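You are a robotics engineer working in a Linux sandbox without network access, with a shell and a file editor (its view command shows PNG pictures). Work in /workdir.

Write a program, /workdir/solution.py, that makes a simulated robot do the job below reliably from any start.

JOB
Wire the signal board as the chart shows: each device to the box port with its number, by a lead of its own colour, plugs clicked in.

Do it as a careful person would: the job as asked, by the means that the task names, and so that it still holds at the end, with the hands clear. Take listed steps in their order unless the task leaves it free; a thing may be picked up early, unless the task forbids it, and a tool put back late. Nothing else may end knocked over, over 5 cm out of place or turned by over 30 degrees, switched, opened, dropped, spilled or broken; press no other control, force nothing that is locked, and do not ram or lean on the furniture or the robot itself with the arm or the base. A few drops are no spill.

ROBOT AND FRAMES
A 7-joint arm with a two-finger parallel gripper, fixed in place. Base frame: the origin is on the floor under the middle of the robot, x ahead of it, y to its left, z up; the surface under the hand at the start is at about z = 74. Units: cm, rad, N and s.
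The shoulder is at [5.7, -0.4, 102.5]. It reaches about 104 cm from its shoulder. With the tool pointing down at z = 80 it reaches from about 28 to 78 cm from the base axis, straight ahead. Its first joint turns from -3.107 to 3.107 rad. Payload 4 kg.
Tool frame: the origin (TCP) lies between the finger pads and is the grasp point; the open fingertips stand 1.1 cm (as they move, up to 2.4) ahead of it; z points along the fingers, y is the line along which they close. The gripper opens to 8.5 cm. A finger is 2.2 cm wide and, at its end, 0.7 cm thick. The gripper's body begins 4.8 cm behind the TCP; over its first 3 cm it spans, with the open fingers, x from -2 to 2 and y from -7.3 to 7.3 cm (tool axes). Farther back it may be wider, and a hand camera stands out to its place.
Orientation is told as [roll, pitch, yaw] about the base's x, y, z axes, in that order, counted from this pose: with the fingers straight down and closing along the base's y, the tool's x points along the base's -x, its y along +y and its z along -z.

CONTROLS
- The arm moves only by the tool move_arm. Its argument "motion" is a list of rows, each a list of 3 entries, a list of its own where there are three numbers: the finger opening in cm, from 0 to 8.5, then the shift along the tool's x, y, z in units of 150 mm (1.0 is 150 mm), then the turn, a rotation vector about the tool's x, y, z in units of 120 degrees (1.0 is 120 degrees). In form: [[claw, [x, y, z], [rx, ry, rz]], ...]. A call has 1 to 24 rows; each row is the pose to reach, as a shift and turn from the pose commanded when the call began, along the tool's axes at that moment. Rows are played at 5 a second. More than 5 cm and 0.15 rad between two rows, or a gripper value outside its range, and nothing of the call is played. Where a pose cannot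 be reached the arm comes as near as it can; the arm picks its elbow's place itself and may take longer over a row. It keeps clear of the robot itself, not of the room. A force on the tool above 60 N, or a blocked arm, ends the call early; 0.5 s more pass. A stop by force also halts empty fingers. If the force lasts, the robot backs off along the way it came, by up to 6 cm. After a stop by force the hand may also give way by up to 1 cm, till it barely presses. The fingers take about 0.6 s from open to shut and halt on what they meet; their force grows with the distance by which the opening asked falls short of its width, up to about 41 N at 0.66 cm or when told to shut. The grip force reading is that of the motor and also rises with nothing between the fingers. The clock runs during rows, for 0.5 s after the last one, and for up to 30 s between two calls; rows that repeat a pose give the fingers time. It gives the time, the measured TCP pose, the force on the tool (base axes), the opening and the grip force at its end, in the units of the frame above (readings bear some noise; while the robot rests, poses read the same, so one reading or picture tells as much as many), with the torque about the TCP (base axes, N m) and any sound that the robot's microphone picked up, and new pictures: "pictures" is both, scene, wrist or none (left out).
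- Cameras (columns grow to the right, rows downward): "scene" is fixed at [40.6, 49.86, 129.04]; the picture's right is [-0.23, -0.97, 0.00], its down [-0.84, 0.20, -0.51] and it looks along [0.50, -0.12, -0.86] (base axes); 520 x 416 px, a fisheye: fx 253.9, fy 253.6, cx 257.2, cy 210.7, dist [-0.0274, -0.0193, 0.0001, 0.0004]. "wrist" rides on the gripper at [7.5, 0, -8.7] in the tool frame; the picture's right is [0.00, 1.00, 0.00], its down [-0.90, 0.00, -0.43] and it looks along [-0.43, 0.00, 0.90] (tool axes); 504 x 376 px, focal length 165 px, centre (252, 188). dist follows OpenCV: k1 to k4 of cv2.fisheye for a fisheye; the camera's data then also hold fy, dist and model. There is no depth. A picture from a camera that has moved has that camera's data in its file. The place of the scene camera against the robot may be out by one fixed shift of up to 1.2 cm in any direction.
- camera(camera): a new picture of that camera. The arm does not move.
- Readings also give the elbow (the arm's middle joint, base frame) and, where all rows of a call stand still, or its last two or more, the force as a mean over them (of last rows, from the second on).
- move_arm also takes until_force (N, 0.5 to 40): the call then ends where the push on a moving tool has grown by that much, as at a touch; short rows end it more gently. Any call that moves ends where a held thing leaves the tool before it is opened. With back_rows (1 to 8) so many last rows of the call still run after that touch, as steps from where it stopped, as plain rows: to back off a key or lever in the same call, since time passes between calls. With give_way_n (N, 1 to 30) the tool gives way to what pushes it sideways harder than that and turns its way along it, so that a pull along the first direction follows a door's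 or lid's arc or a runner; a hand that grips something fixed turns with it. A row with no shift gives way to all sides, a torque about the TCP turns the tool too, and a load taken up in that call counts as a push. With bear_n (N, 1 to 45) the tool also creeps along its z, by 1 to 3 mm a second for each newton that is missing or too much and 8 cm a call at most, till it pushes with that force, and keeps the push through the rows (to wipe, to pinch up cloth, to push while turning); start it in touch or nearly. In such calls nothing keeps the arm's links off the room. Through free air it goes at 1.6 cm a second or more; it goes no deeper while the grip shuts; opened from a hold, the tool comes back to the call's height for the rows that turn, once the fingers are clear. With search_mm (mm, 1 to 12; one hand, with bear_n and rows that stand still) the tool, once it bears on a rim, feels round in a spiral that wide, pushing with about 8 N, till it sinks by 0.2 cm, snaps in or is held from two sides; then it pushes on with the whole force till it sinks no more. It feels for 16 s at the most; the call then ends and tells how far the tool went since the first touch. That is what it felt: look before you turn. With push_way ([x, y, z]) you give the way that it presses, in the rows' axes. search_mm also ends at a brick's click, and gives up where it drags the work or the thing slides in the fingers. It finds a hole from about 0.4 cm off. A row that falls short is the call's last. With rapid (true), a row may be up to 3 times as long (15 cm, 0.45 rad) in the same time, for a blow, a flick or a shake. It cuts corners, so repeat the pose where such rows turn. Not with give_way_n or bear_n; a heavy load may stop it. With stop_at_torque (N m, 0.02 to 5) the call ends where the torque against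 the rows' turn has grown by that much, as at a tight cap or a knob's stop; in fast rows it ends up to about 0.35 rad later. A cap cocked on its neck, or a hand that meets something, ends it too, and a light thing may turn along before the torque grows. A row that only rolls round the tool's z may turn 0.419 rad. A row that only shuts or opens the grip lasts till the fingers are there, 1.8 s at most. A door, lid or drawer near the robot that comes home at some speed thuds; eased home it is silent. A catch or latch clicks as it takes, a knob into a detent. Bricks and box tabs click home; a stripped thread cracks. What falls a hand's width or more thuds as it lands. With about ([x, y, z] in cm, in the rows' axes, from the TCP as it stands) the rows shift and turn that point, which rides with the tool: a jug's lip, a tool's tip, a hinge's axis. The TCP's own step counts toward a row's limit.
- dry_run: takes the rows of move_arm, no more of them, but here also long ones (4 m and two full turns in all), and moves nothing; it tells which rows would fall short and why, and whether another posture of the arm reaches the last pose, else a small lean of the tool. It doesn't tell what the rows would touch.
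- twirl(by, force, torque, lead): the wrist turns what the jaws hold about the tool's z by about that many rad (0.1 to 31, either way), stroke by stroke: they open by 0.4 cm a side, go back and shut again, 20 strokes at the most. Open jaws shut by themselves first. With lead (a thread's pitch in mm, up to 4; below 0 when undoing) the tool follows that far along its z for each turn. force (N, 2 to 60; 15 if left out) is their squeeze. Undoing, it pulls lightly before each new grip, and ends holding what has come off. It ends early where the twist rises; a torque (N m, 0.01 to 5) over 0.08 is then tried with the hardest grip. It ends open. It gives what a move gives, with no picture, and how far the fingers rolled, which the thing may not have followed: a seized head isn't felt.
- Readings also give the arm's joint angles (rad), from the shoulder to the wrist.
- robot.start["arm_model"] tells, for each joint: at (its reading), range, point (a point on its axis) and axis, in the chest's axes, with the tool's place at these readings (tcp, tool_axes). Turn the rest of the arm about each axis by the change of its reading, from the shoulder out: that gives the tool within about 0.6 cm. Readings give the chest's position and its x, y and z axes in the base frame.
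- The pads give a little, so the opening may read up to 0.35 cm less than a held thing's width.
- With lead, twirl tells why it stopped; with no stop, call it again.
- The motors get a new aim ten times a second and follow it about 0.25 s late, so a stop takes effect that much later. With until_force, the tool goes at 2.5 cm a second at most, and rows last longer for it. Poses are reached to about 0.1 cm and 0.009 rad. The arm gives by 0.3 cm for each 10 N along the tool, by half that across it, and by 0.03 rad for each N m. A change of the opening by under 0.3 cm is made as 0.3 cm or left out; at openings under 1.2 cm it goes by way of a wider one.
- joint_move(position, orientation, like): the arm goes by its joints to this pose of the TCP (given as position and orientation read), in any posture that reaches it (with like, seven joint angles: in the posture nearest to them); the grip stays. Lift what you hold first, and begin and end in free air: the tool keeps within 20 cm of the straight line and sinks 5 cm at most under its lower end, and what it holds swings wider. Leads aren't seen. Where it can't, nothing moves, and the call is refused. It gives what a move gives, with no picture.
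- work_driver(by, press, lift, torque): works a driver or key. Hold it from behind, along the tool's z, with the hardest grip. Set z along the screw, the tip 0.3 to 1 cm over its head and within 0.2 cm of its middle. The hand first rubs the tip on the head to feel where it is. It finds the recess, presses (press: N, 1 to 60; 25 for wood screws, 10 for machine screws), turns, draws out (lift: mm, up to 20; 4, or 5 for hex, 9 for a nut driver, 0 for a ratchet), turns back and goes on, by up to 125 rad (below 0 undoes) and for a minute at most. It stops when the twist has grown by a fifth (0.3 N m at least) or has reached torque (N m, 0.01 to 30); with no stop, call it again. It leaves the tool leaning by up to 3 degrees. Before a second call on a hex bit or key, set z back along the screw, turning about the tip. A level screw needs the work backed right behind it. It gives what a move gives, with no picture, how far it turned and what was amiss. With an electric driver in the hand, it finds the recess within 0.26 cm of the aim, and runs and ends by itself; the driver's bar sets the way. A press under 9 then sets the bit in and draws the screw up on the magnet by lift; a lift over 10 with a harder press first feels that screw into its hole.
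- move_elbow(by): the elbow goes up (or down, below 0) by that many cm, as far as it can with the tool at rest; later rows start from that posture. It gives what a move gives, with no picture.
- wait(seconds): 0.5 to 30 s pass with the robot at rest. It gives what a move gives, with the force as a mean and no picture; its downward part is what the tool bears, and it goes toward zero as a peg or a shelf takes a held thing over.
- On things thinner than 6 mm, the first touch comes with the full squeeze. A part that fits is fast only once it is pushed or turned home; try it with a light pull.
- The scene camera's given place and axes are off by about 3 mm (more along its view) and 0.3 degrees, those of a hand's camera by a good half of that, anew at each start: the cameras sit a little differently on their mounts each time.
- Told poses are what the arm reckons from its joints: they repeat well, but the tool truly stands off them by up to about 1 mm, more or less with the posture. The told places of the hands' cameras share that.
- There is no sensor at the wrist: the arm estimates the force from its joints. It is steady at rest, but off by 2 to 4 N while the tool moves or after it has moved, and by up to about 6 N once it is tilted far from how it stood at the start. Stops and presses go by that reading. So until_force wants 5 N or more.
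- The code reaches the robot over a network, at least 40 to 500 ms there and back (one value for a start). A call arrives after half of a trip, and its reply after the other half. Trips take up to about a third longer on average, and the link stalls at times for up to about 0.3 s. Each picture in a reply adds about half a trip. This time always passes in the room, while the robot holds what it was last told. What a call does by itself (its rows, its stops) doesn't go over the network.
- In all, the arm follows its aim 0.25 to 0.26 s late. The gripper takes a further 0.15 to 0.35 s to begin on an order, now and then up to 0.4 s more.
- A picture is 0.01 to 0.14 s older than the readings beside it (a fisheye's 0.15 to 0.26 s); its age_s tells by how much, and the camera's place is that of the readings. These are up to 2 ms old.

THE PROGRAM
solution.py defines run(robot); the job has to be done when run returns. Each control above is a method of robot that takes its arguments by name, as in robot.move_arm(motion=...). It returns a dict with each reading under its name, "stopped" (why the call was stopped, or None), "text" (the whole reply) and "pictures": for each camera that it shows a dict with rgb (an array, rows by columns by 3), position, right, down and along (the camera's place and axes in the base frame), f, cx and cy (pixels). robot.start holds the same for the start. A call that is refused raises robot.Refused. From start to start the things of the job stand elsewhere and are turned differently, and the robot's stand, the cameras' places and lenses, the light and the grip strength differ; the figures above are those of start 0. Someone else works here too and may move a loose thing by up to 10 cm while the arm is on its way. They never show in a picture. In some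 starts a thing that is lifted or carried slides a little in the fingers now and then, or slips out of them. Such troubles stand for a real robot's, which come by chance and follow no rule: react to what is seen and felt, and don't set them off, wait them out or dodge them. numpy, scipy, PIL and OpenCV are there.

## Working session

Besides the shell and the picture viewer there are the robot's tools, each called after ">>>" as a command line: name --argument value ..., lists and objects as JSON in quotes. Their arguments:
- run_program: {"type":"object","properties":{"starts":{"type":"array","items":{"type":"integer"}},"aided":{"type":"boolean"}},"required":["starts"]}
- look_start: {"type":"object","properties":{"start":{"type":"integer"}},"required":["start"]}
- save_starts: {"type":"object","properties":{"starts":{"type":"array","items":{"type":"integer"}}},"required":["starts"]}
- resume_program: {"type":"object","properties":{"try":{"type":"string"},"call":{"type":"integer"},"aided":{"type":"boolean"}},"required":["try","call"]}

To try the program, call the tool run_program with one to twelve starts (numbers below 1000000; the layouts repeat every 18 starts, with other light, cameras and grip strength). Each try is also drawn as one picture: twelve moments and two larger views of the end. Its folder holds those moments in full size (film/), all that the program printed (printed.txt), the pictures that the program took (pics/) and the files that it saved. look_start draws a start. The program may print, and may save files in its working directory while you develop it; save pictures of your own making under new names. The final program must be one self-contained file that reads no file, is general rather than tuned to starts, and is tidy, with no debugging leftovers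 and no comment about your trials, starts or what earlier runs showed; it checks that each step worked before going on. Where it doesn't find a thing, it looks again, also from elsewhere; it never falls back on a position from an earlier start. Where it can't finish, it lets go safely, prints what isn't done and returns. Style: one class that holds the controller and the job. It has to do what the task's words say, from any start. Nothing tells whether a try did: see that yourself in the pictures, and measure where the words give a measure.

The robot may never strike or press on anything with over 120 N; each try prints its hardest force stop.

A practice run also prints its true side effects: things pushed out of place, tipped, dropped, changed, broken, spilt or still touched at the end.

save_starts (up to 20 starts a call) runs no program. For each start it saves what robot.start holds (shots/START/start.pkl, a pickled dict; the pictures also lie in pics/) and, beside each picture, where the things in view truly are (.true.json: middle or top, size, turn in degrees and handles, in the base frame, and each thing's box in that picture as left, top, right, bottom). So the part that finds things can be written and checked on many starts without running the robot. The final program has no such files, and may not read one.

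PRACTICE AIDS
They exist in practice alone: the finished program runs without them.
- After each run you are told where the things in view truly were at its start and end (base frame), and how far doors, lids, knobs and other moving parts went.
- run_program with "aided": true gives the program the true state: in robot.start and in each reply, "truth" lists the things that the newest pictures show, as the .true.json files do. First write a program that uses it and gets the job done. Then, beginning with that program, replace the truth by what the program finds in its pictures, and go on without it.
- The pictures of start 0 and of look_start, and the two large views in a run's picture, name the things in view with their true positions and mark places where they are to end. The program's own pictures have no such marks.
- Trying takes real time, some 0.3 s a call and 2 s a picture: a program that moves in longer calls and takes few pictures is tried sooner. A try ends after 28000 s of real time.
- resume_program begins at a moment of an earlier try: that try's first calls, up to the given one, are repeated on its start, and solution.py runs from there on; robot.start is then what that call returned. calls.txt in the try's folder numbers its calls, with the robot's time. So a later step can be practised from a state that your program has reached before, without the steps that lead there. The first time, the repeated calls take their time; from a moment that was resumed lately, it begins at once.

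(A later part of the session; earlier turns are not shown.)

View /workdir/v/m0.png

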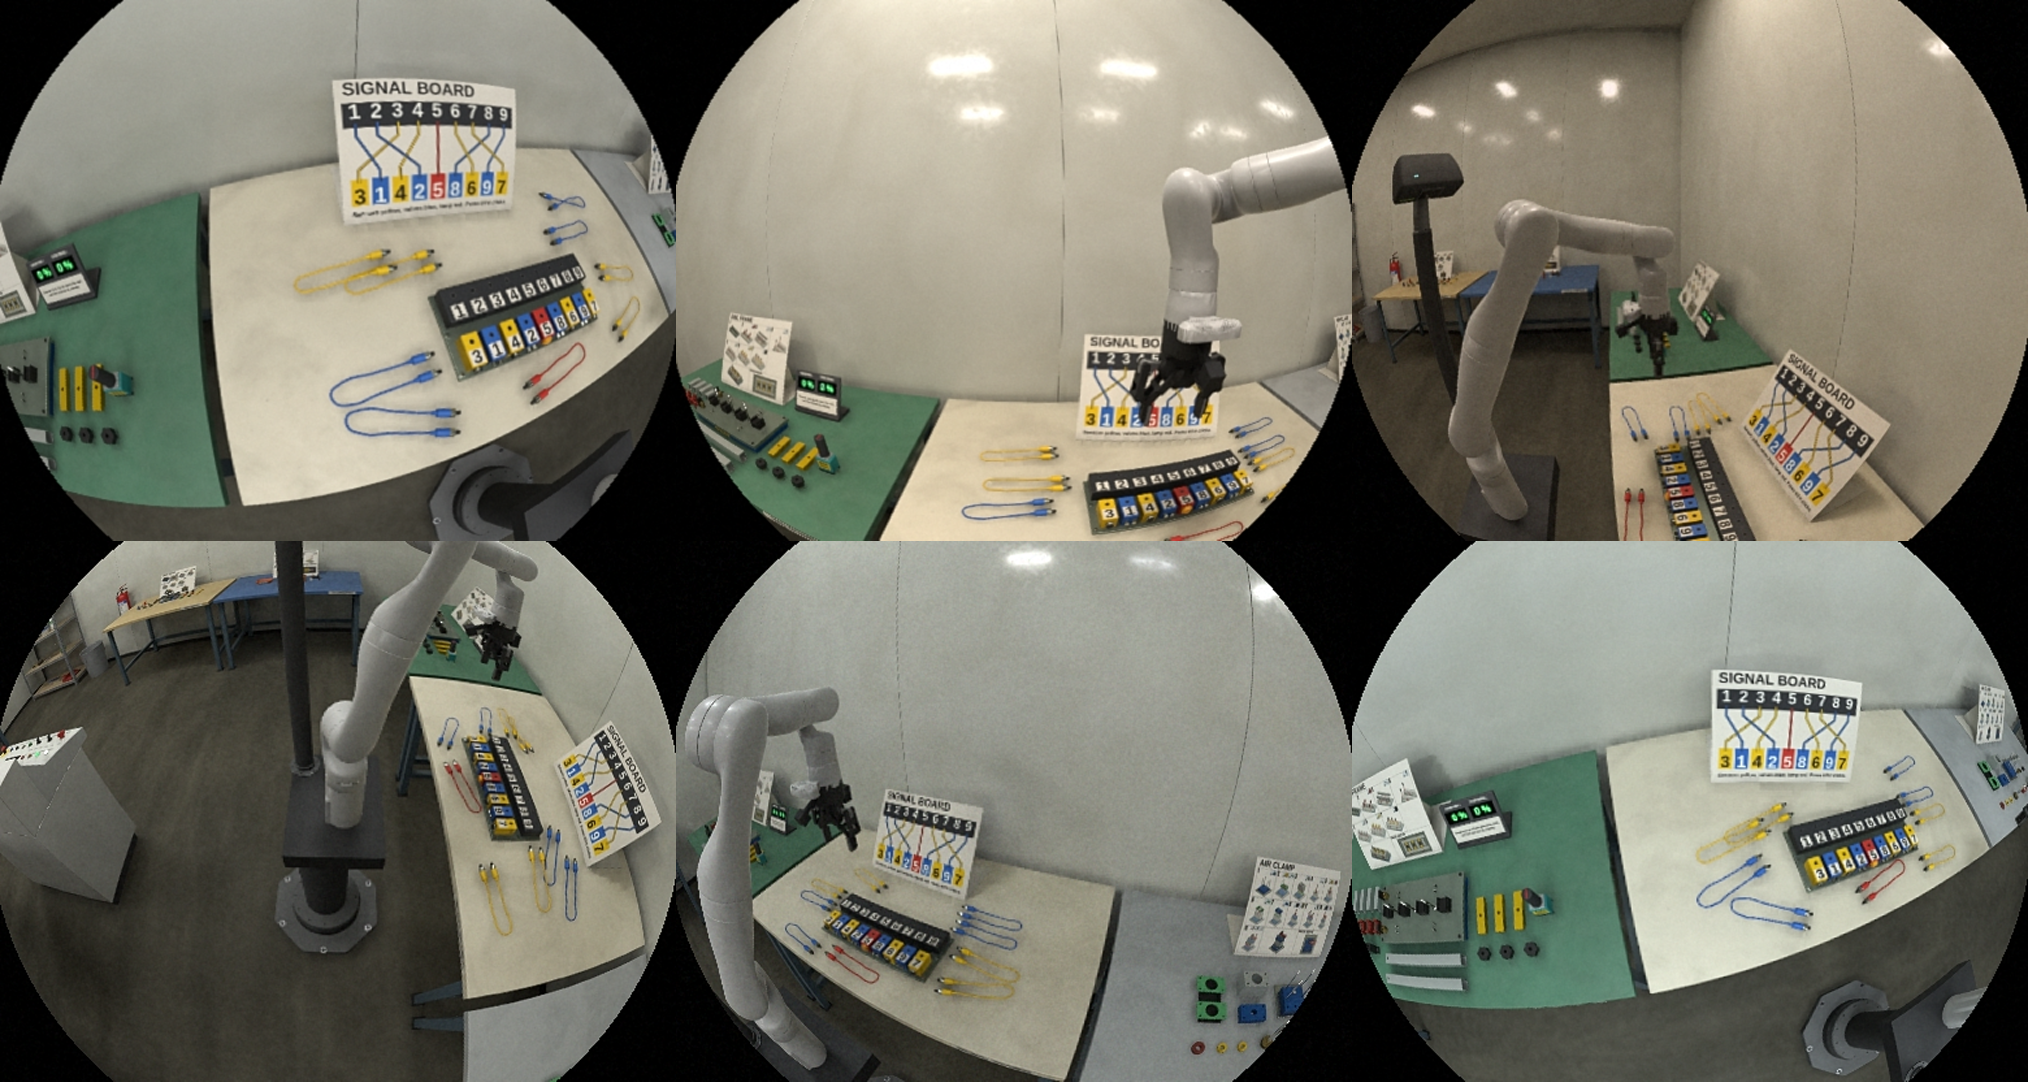

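View /workdir/v/m1.png

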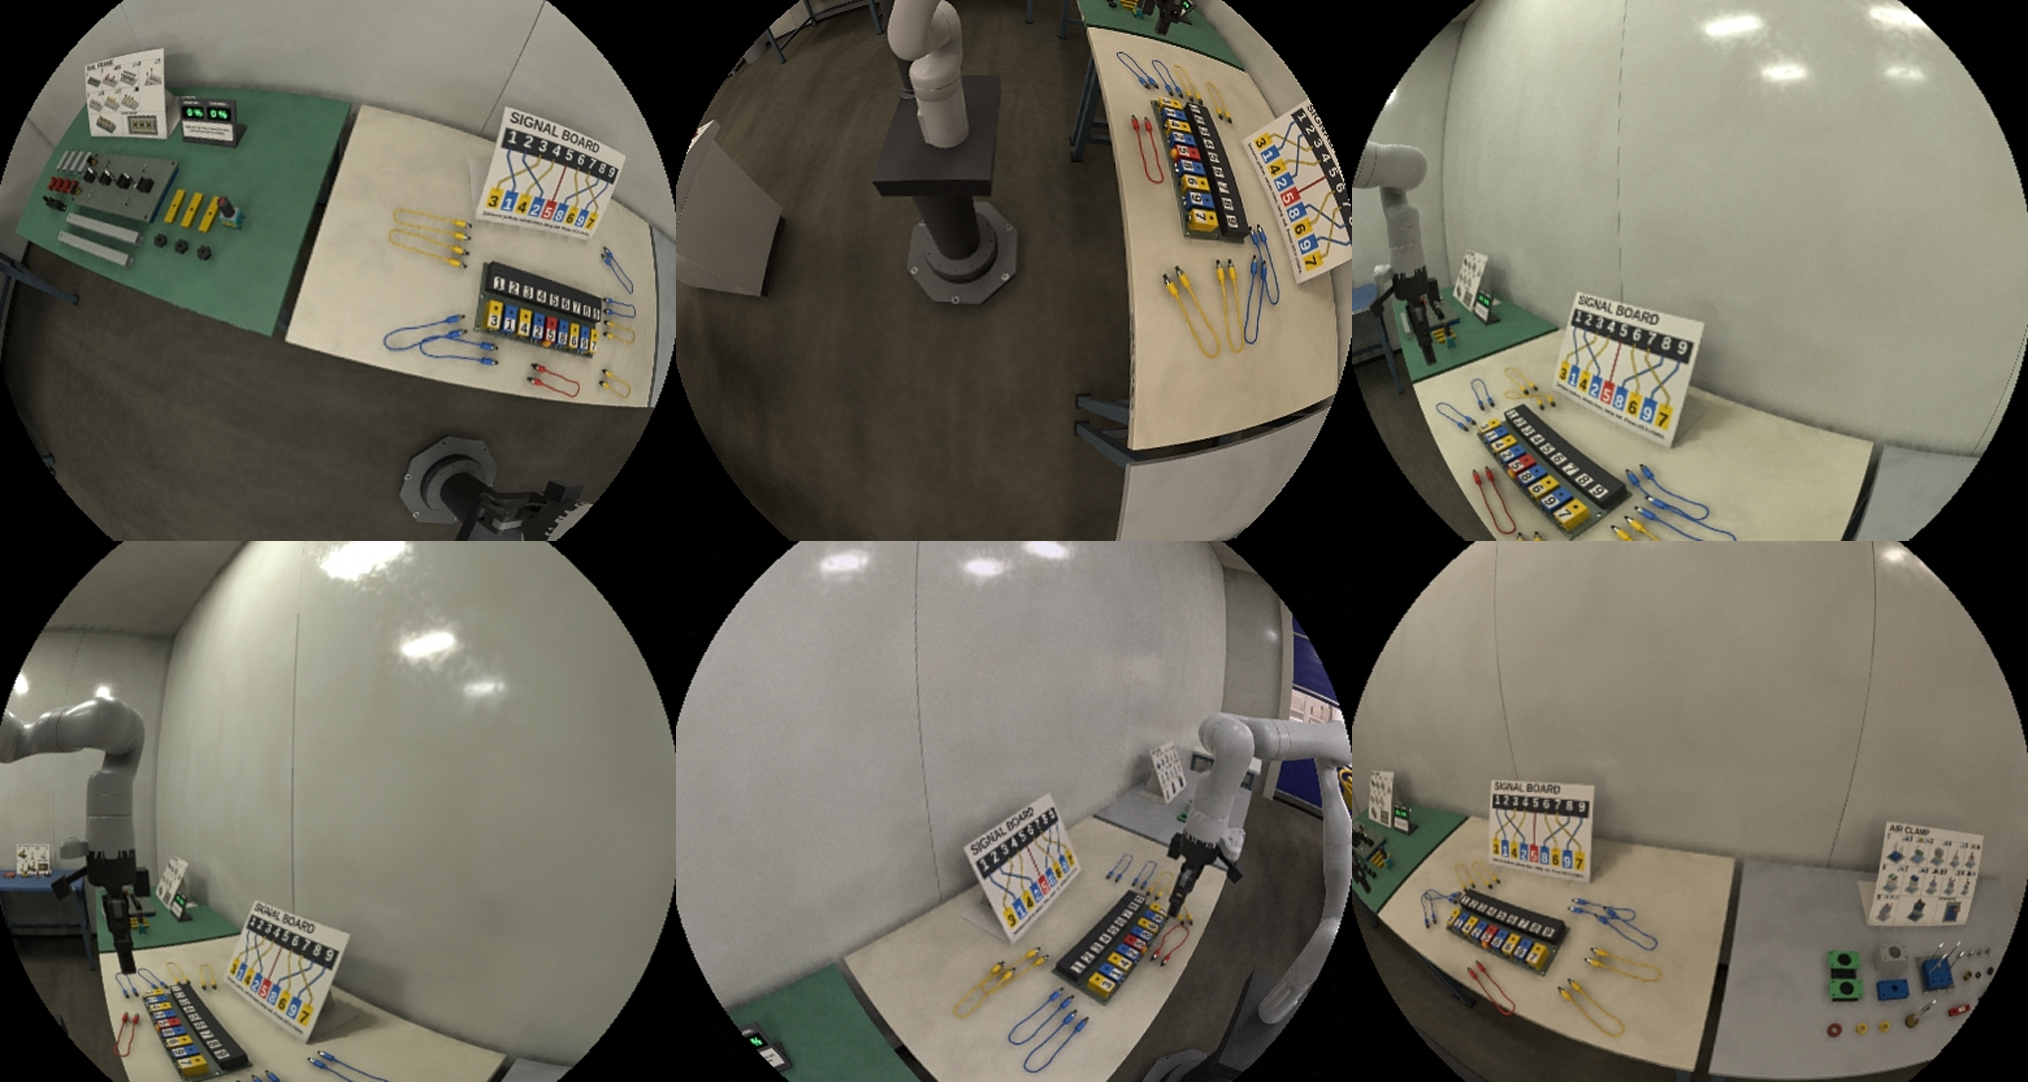

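View /workdir/v/m2.png

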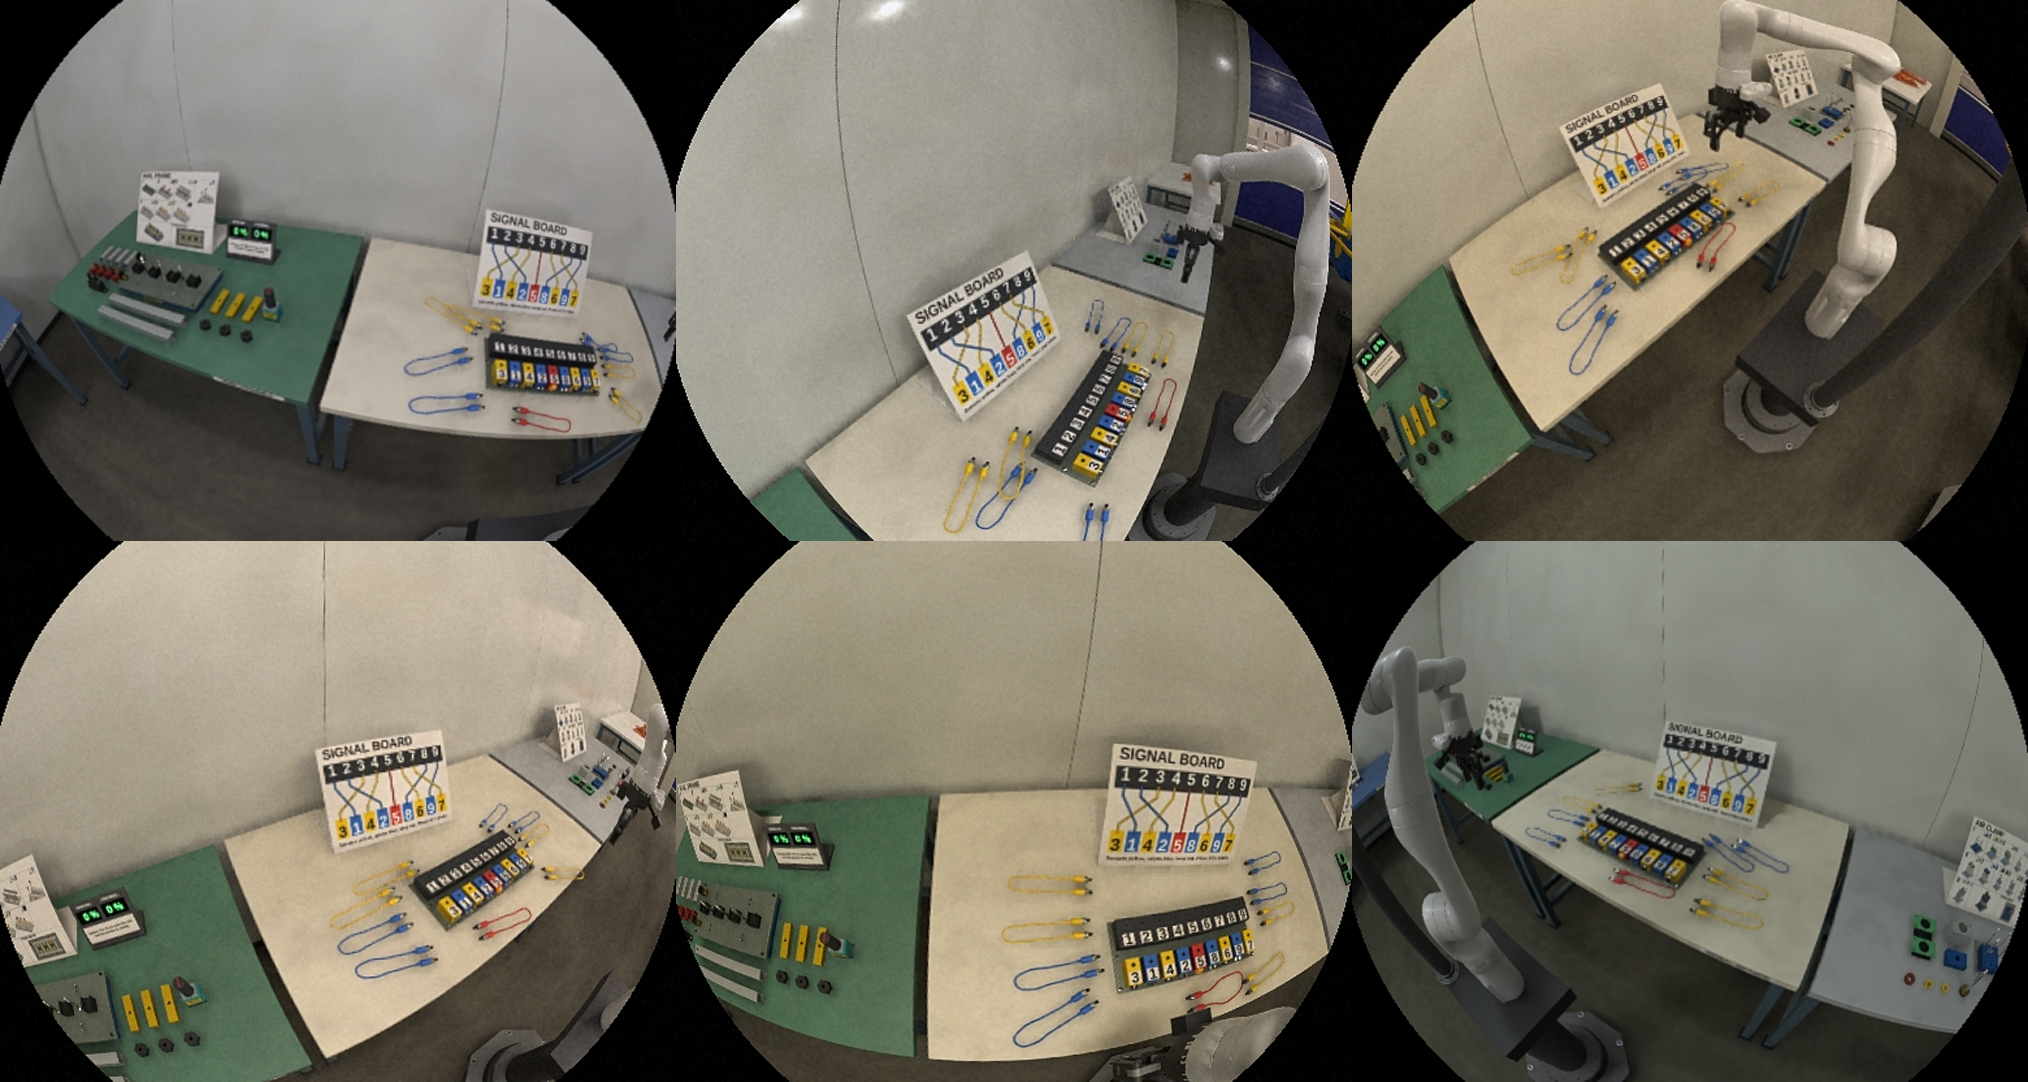

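```bash
cd /workdir; cat > lib.py <<'E'
import numpy as np, cv2, time, pickle
from scipy.spatial.transform import Rotation as Rot
R0 = np.diag([-1.0, 1.0, -1.0])
def unit(v):
    v=np.asarray(v,float); return v/np.linalg.norm(v)
def ori2R(o): return Rot.from_euler('xyz', o).as_matrix() @ R0
def R2ori(R): return Rot.from_matrix(R @ R0.T).as_euler('xyz')
def frame(z, x):
    z=unit(z); x=np.asarray(x,float); x=unit(x-z*(x@z)); return np.column_stack([x,np.cross(z,x),z])
class Arm:
    def __init__(s, robot):
        s.r=robot; s.last=robot.start; s.claw=min(8.5,robot.start['grip_width']); s.log=[]; s.t0=time.time()
    @property
    def p(s): return np.array(s.last['position'],float)
    @property
    def R(s): return ori2R(s.last['orientation'])
    def note(s,tag):
        l=s.last
        print(f"{tag}: real {time.time()-s.t0:.0f} t {l['time']} p {l['position']} o {l['orientation']} F {l['ft_force']} w {l['grip_width']} gf {l['grip_force']} stop {l['stopped']}",flush=True)
        if l.get('pictures'): s.log.append((tag,l))
    def go(s, p=None, R=None, claw=None, step=4.0, turn=0.14, pictures='none', tag='go', hold=0, **kw):
        p0,Ra=s.p,s.R
        p=p0 if p is None else np.asarray(p,float); R=Ra if R is None else R
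        if claw is not None: s.claw=claw
        rv=Rot.from_matrix(Ra.T@R).as_rotvec()
        n=max(1,int(np.ceil(max(np.linalg.norm(p-p0)/step,np.linalg.norm(rv)/turn))))
        poses=[(p0+(p-p0)*k/n, Ra@Rot.from_rotvec(rv*k/n).as_matrix()) for k in range(1,n+1)]+[(p,R)]*hold
        while poses:
            ch,poses=poses[:20],poses[20:]
            p0,Ra=s.p,s.R
            rows=[[float(s.claw),(Ra.T@(q-p0)/15).tolist(),(Rot.from_matrix(Ra.T@Q).as_rotvec()/np.radians(120)).tolist()] for q,Q in ch]
            s.last=s.r.move_arm(motion=rows,pictures=pictures if not poses else 'none',**kw)
            if s.last['stopped']: break
        s.note(tag)
        return s.last
    def save(s,name='log.pkl'):
        pickle.dump(s.log,open(name,'wb'))
E
cat > mk.sh <<'E'
#!/bin/bash
cat lib.py "$1" > solution.py
E
chmod +x mk.sh
cat > e1.py <<'E'
def run(robot):
    a=Arm(robot)
    print(robot.start.get('truth'))
    down=lambda t,yaw=0: Rot.from_euler('z',yaw).as_matrix()@Rot.from_euler('y',t).as_matrix()@R0
    a.go([55,5,98],down(0),pictures='both',tag='v1'); print(a.last['text']); print(a.last.get('truth'))
    a.go([58,5,92],down(0.44),pictures='wrist',tag='v2'); print(a.last.get('truth'))
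    a.go([56,14,85],down(0.3),pictures='wrist',tag='v3'); print(a.last.get('truth'))
    a.go([56,-4,85],down(0.3),pictures='wrist',tag='v4'); print(a.last.get('truth'))
    a.go([42,5,84],down(0),pictures='both',tag='v5'); print(a.last.get('truth'))
    a.go([41,12,78.5],down(0.2),pictures='wrist',tag='v6'); print(a.last.get('truth'))
    a.go([50,0,100],down(-0.6),pictures='both',tag='v7'); print(a.last.get('truth'))
    a.save()
E
./mk.sh e1.py
```

```text
(no output)
```

>>> run_program --starts '[0]' --aided true

```text
start 0: the program ran to its end; ended at 13 s after 7 calls; force stops 0; side effects: none; picture: runs/002_start0/film.png
truly, at the start (base frame, cm): yellow lead middle [69.1, 34.3, 74.3]; yellow plug middle [68.3, 24.2, 74.8], turned 111.0 degrees; yellow plug middle [71.7, 24.6, 74.8], turned 153.0 degrees; blue lead middle [43.0, 41.1, 74.3]; blue plug middle [38.2, 32.3, 74.8], turned 28.0 degrees; blue plug middle [41.4, 31.2, 74.8], turned 133.0 degrees; yellow lead middle [71.3, 43.4, 74.5]; yellow plug middle [70.0, 33.3, 74.8], turned -7.0 degrees; yellow plug middle [73.7, 33.5, 74.8], turned 5.0 degrees; blue lead middle [49.6, 42.2, 74.3]; blue plug middle [48.5, 32.2, 74.8], turned 50.0 degrees; blue plug middle [51.8, 32.4, 74.8], turned 155.0 degrees; red lead middle [40.3, 2.4, 74.3]; red plug middle [37.0, 12.0, 74.8], turned -144.0 degrees; red plug middle [40.4, 12.5, 74.8], turned -17.0 degrees; blue lead middle [70.0, -22.1, 74.3]
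truly, at the end (base frame, cm): yellow lead middle [69.1, 34.3, 74.3]; yellow plug middle [68.3, 24.2, 74.8], turned 111.0 degrees; yellow plug middle [71.7, 24.6, 74.8], turned 153.0 degrees; blue lead middle [43.0, 41.1, 74.3]; blue plug middle [38.2, 32.3, 74.8], turned 28.0 degrees; blue plug middle [41.4, 31.2, 74.8], turned 133.0 degrees; yellow lead middle [71.3, 43.4, 74.5]; yellow plug middle [70.0, 33.3, 74.8], turned -7.0 degrees; yellow plug middle [73.7, 33.5, 74.8], turned 5.0 degrees; blue lead middle [49.6, 42.2, 74.3]; blue plug middle [48.5, 32.2, 74.8], turned 50.0 degrees; blue plug middle [51.8, 32.4, 74.8], turned 155.0 degrees; red lead middle [40.3, 2.4, 74.3]; red plug middle [37.0, 12.0, 74.8], turned -144.0 degrees; red plug middle [40.4, 12.5, 74.8], turned -17.0 degrees; blue lead middle [70.0, -22.1, 74.3]
, -28.8, 74.2], [72.0, -28.3, 74.2], [71.2, -14.7, 74.7], [67.7, -14.7, 74.7]], 'top_z': 74.7}]
v7: real 7 t 12.4 p [50.19, -0.06, 100.0] o [0.001, -0.599, 0.002] F [0.1, 1.0, 0.8] w 8.53 gf 0.1 stop None
[{'name': 'yellow lead', 'centre': [69.1, 34.3, 74.3], 'corners': [[68.1, 26.8, 74.7], [71.5, 27.1, 74.7], [69.6, 40.9, 74.2], [66.9, 40.4, 74.2]], 'top_z': 74.7}, {'name': 'yellow plug', 'centre': [68.3, 24.2, 74.8], 'size': [1.6, 1.6, 5.3], 'yaw': 111.0, 'tilt': 90, 'foot_top_z': [74.0, 75.6]}, {'name': 'yellow plug', 'centre': [71.7, 24.6, 74.8], 'size': [1.6, 1.6, 5.3], 'yaw': 153.0, 'tilt': 90, 'foot_top_z': [74.0, 75.6]}, {'name': 'blue lead', 'centre': [43.0, 41.1, 74.3], 'corners': [[42.2, 33.6, 74.7], [46.0, 46.3, 74.2], [43.3, 47.0, 74.2], [39.0, 34.7, 74.7]], 'top_z': 74.7}, {'name': 'blue plug', 'centre': [38.2, 32.3, 74.8], 'size': [1.6, 1.6, 5.3], 'yaw': 28.0, 'tilt': 90, 'foot_top_z': [74.0, 75.6]}, {'name': 'blue plug',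 'centre': [41.4, 31.2, 74.8], 'size': [1.6, 1.6, 5.3], 'yaw': 133.0, 'tilt': 90, 'foot_top_z': [74.0, 75.6]}, {'name': 'yellow lead', 'centre': [71.3, 43.4, 74.5], 'corners': [[69.9, 35.9, 74.8], [73.6, 36.0, 74.7], [72.0, 49.9, 74.3], [69.3, 49.6, 74.6]], 'top_z': 74.8}, {'name': 'yellow plug', 'centre': [70.0, 33.3, 74.8], 'size': [1.6, 1.6, 5.3], 'yaw': -7.0, 'tilt': 89, 'foot_top_z': [73.9, 75.8]}, {'name': 'yellow plug', 'centre': [73.7, 33.5, 74.8], 'size': [1.6, 1.6, 5.3], 'yaw': 5.0, 'tilt': 90, 'foot_top_z': [73.9, 75.7]}, {'name': 'blue lead', 'centre': [49.6, 42.2, 74.3], 'corners': [[48.3, 34.8, 74.7], [51.7, 34.9, 74.7], [50.4, 48.2, 74.2], [48.1, 48.1, 74.2]], 'top_z': 74.7}, {'name': 'blue plug', 'centre': [48.5, 32.2, 74.8], 'size': [1.6, 1.6, 5.3], 'yaw': 50.0, 'tilt': 90, 'foot_top_z': [74.0, 75.6]}, {'name': 'blue plug', 'centre': [51.8, 32.4, 74.8], 'size': [1.6, 1.6, 5.3], 'yaw': 155.0, 'tilt': 90, 'foot_top_z': [74.0, 75.6]}, {'name': 'red lead', 'centre': [40.3, 2.4, 74.3], 'corners': [[39.8, -3.9, 74.2], [42.8, -3.6, 74.2], [40.8, 10.0, 74.7], [37.4, 9.4, 74.7]], 'top_z': 74.7}, {'name': 'red plug', 'centre': [37.0, 12.0, 74.8], 'size': [1.6, 1.6, 5.3], 'yaw': -144.0, 'tilt': 90, 'foot_top_z': [74.0, 75.6]}, {'name': 'red plug', 'centre': [40.4, 12.5, 74.8], 'size': [1.6, 1.6, 5.3], 'yaw': -17.0, 'tilt': 90, 'foot_top_z': [74.0, 75.6]}, {'name': 'blue lead', 'centre': [70.0, -22.1, 74.3], 'corners': [[69.2, -28.8, 74.2], [72.0, -28.3, 74.2], [71.2, -14.7, 74.7], [67.7, -14.7, 74.7]], 'top_z': 74.7}]
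```

```bash
cd /workdir; ls -R runs/002_start0 | head -60; grep -v "^\[{" runs/002_start0/printed.txt | cut -c1-250; cat runs/002_start0/calls.txt | cut -c1-200; cd runs/002_start0; python3 - <<'E'
import pickle,cv2
L=pickle.load(open('log.pkl','rb'))
for t,l in L:
    im=l['pictures']['wrist']['rgb'][:,:,::-1]
    cv2.imwrite(f'/workdir/v/{t}.png',cv2.resize(im,None,fx=3,fy=3,interpolation=cv2.INTER_CUBIC))
E
```

```text
runs/002_start0:
calls.txt
film
film.png
log.pkl
pics
printed.txt
solution.py

runs/002_start0/film:
00_0s.png
01_0s.png
02_3s.png
03_3s.png
04_3s.png
05_9s.png
06_9s.png
07_12s.png
08_12s.png
09_12s.png
10_13s.png
11_13s.png

runs/002_start0/pics:
000_scene.json
000_scene.png
000_wrist.json
000_wrist.png
001_scene.json
001_scene.png
001_wrist.json
001_wrist.png
002_wrist.json
002_wrist.png
003_wrist.json
003_wrist.png
004_wrist.json
004_wrist.png
005_scene.json
005_scene.png
005_wrist.json
005_wrist.png
006_wrist.json
006_wrist.png
007_scene.json
007_scene.png
007_wrist.json
007_wrist.png
v1: real 2 t 2.6 p [55.03, 5.04, 98.02] o [-0.004, 0.002, -0.004] F [0.1, 1.1, 1.7] w 8.53 gf 0.0 stop None
time: 2.6
position: [55.03, 5.04, 98.02]
orientation: [-0.004, 0.002, -0.004]
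ft_force: [0.1, 1.1, 1.7]
wrist_torque: [-0.15, -0.03, -0.11]
grip_width: 8.53
grip_force: 0.0
joint angles: [0.368, 0.504, 0.428, 1.438, -0.209, 1.246, -3.067]
elbow: [25.4, 6.89, 139.2]
joints allow a turn about the tool's z of: [0.698, -6.283]
chest position: [0.01, -0.01, 102.49]
chest axes: [[1.0, 0.0001, 0.0], [-0.0001, 1.0, 0.0], [0.0, 0.0, 1.0]]
v2: real 2 t 4.1 p [57.97, 5.05, 92.04] o [0.002, 0.44, 0.005] F [-1.0, 1.9, 2.5] w 8.53 gf 0.0 stop None
v3: real 3 t 5.4 p [56.06, 13.92, 85.01] o [-0.003, 0.297, -0.002] F [-0.4, -0.2, 2.8] w 8.53 gf 0.1 stop None
v4: real 4 t 7.1 p [55.99, -3.95, 84.84] o [0.007, 0.3, 0.003] F [-1.3, 1.3, 1.5] w 8.53 gf 0.1 stop None
v5: real 5 t 8.7 p [41.97, 5.0, 84.15] o [-0.003, 0.002, -0.002] F [-0.6, 0.6, 2.1] w 8.53 gf 0.0 stop None
v6: real 6 t 10.2 p [40.95, 12.1, 78.39] o [0.002, 0.197, 0.0] F [1.4, 0.6, 1.5] w 8.53 gf 0.1 stop None
v7: real 7 t 12.4 p [50.19, -0.06, 100.0] o [0.001, -0.599, 0.002] F [0.1, 1.0, 0.8] w 8.53 gf 0.1 stop None
1 2.6 s move_arm
2 4.1 s move_arm
3 5.4 s move_arm
4 7.1 s move_arm
5 8.7 s move_arm
6 10.2 s move_arm
7 12.4 s move_arm
```

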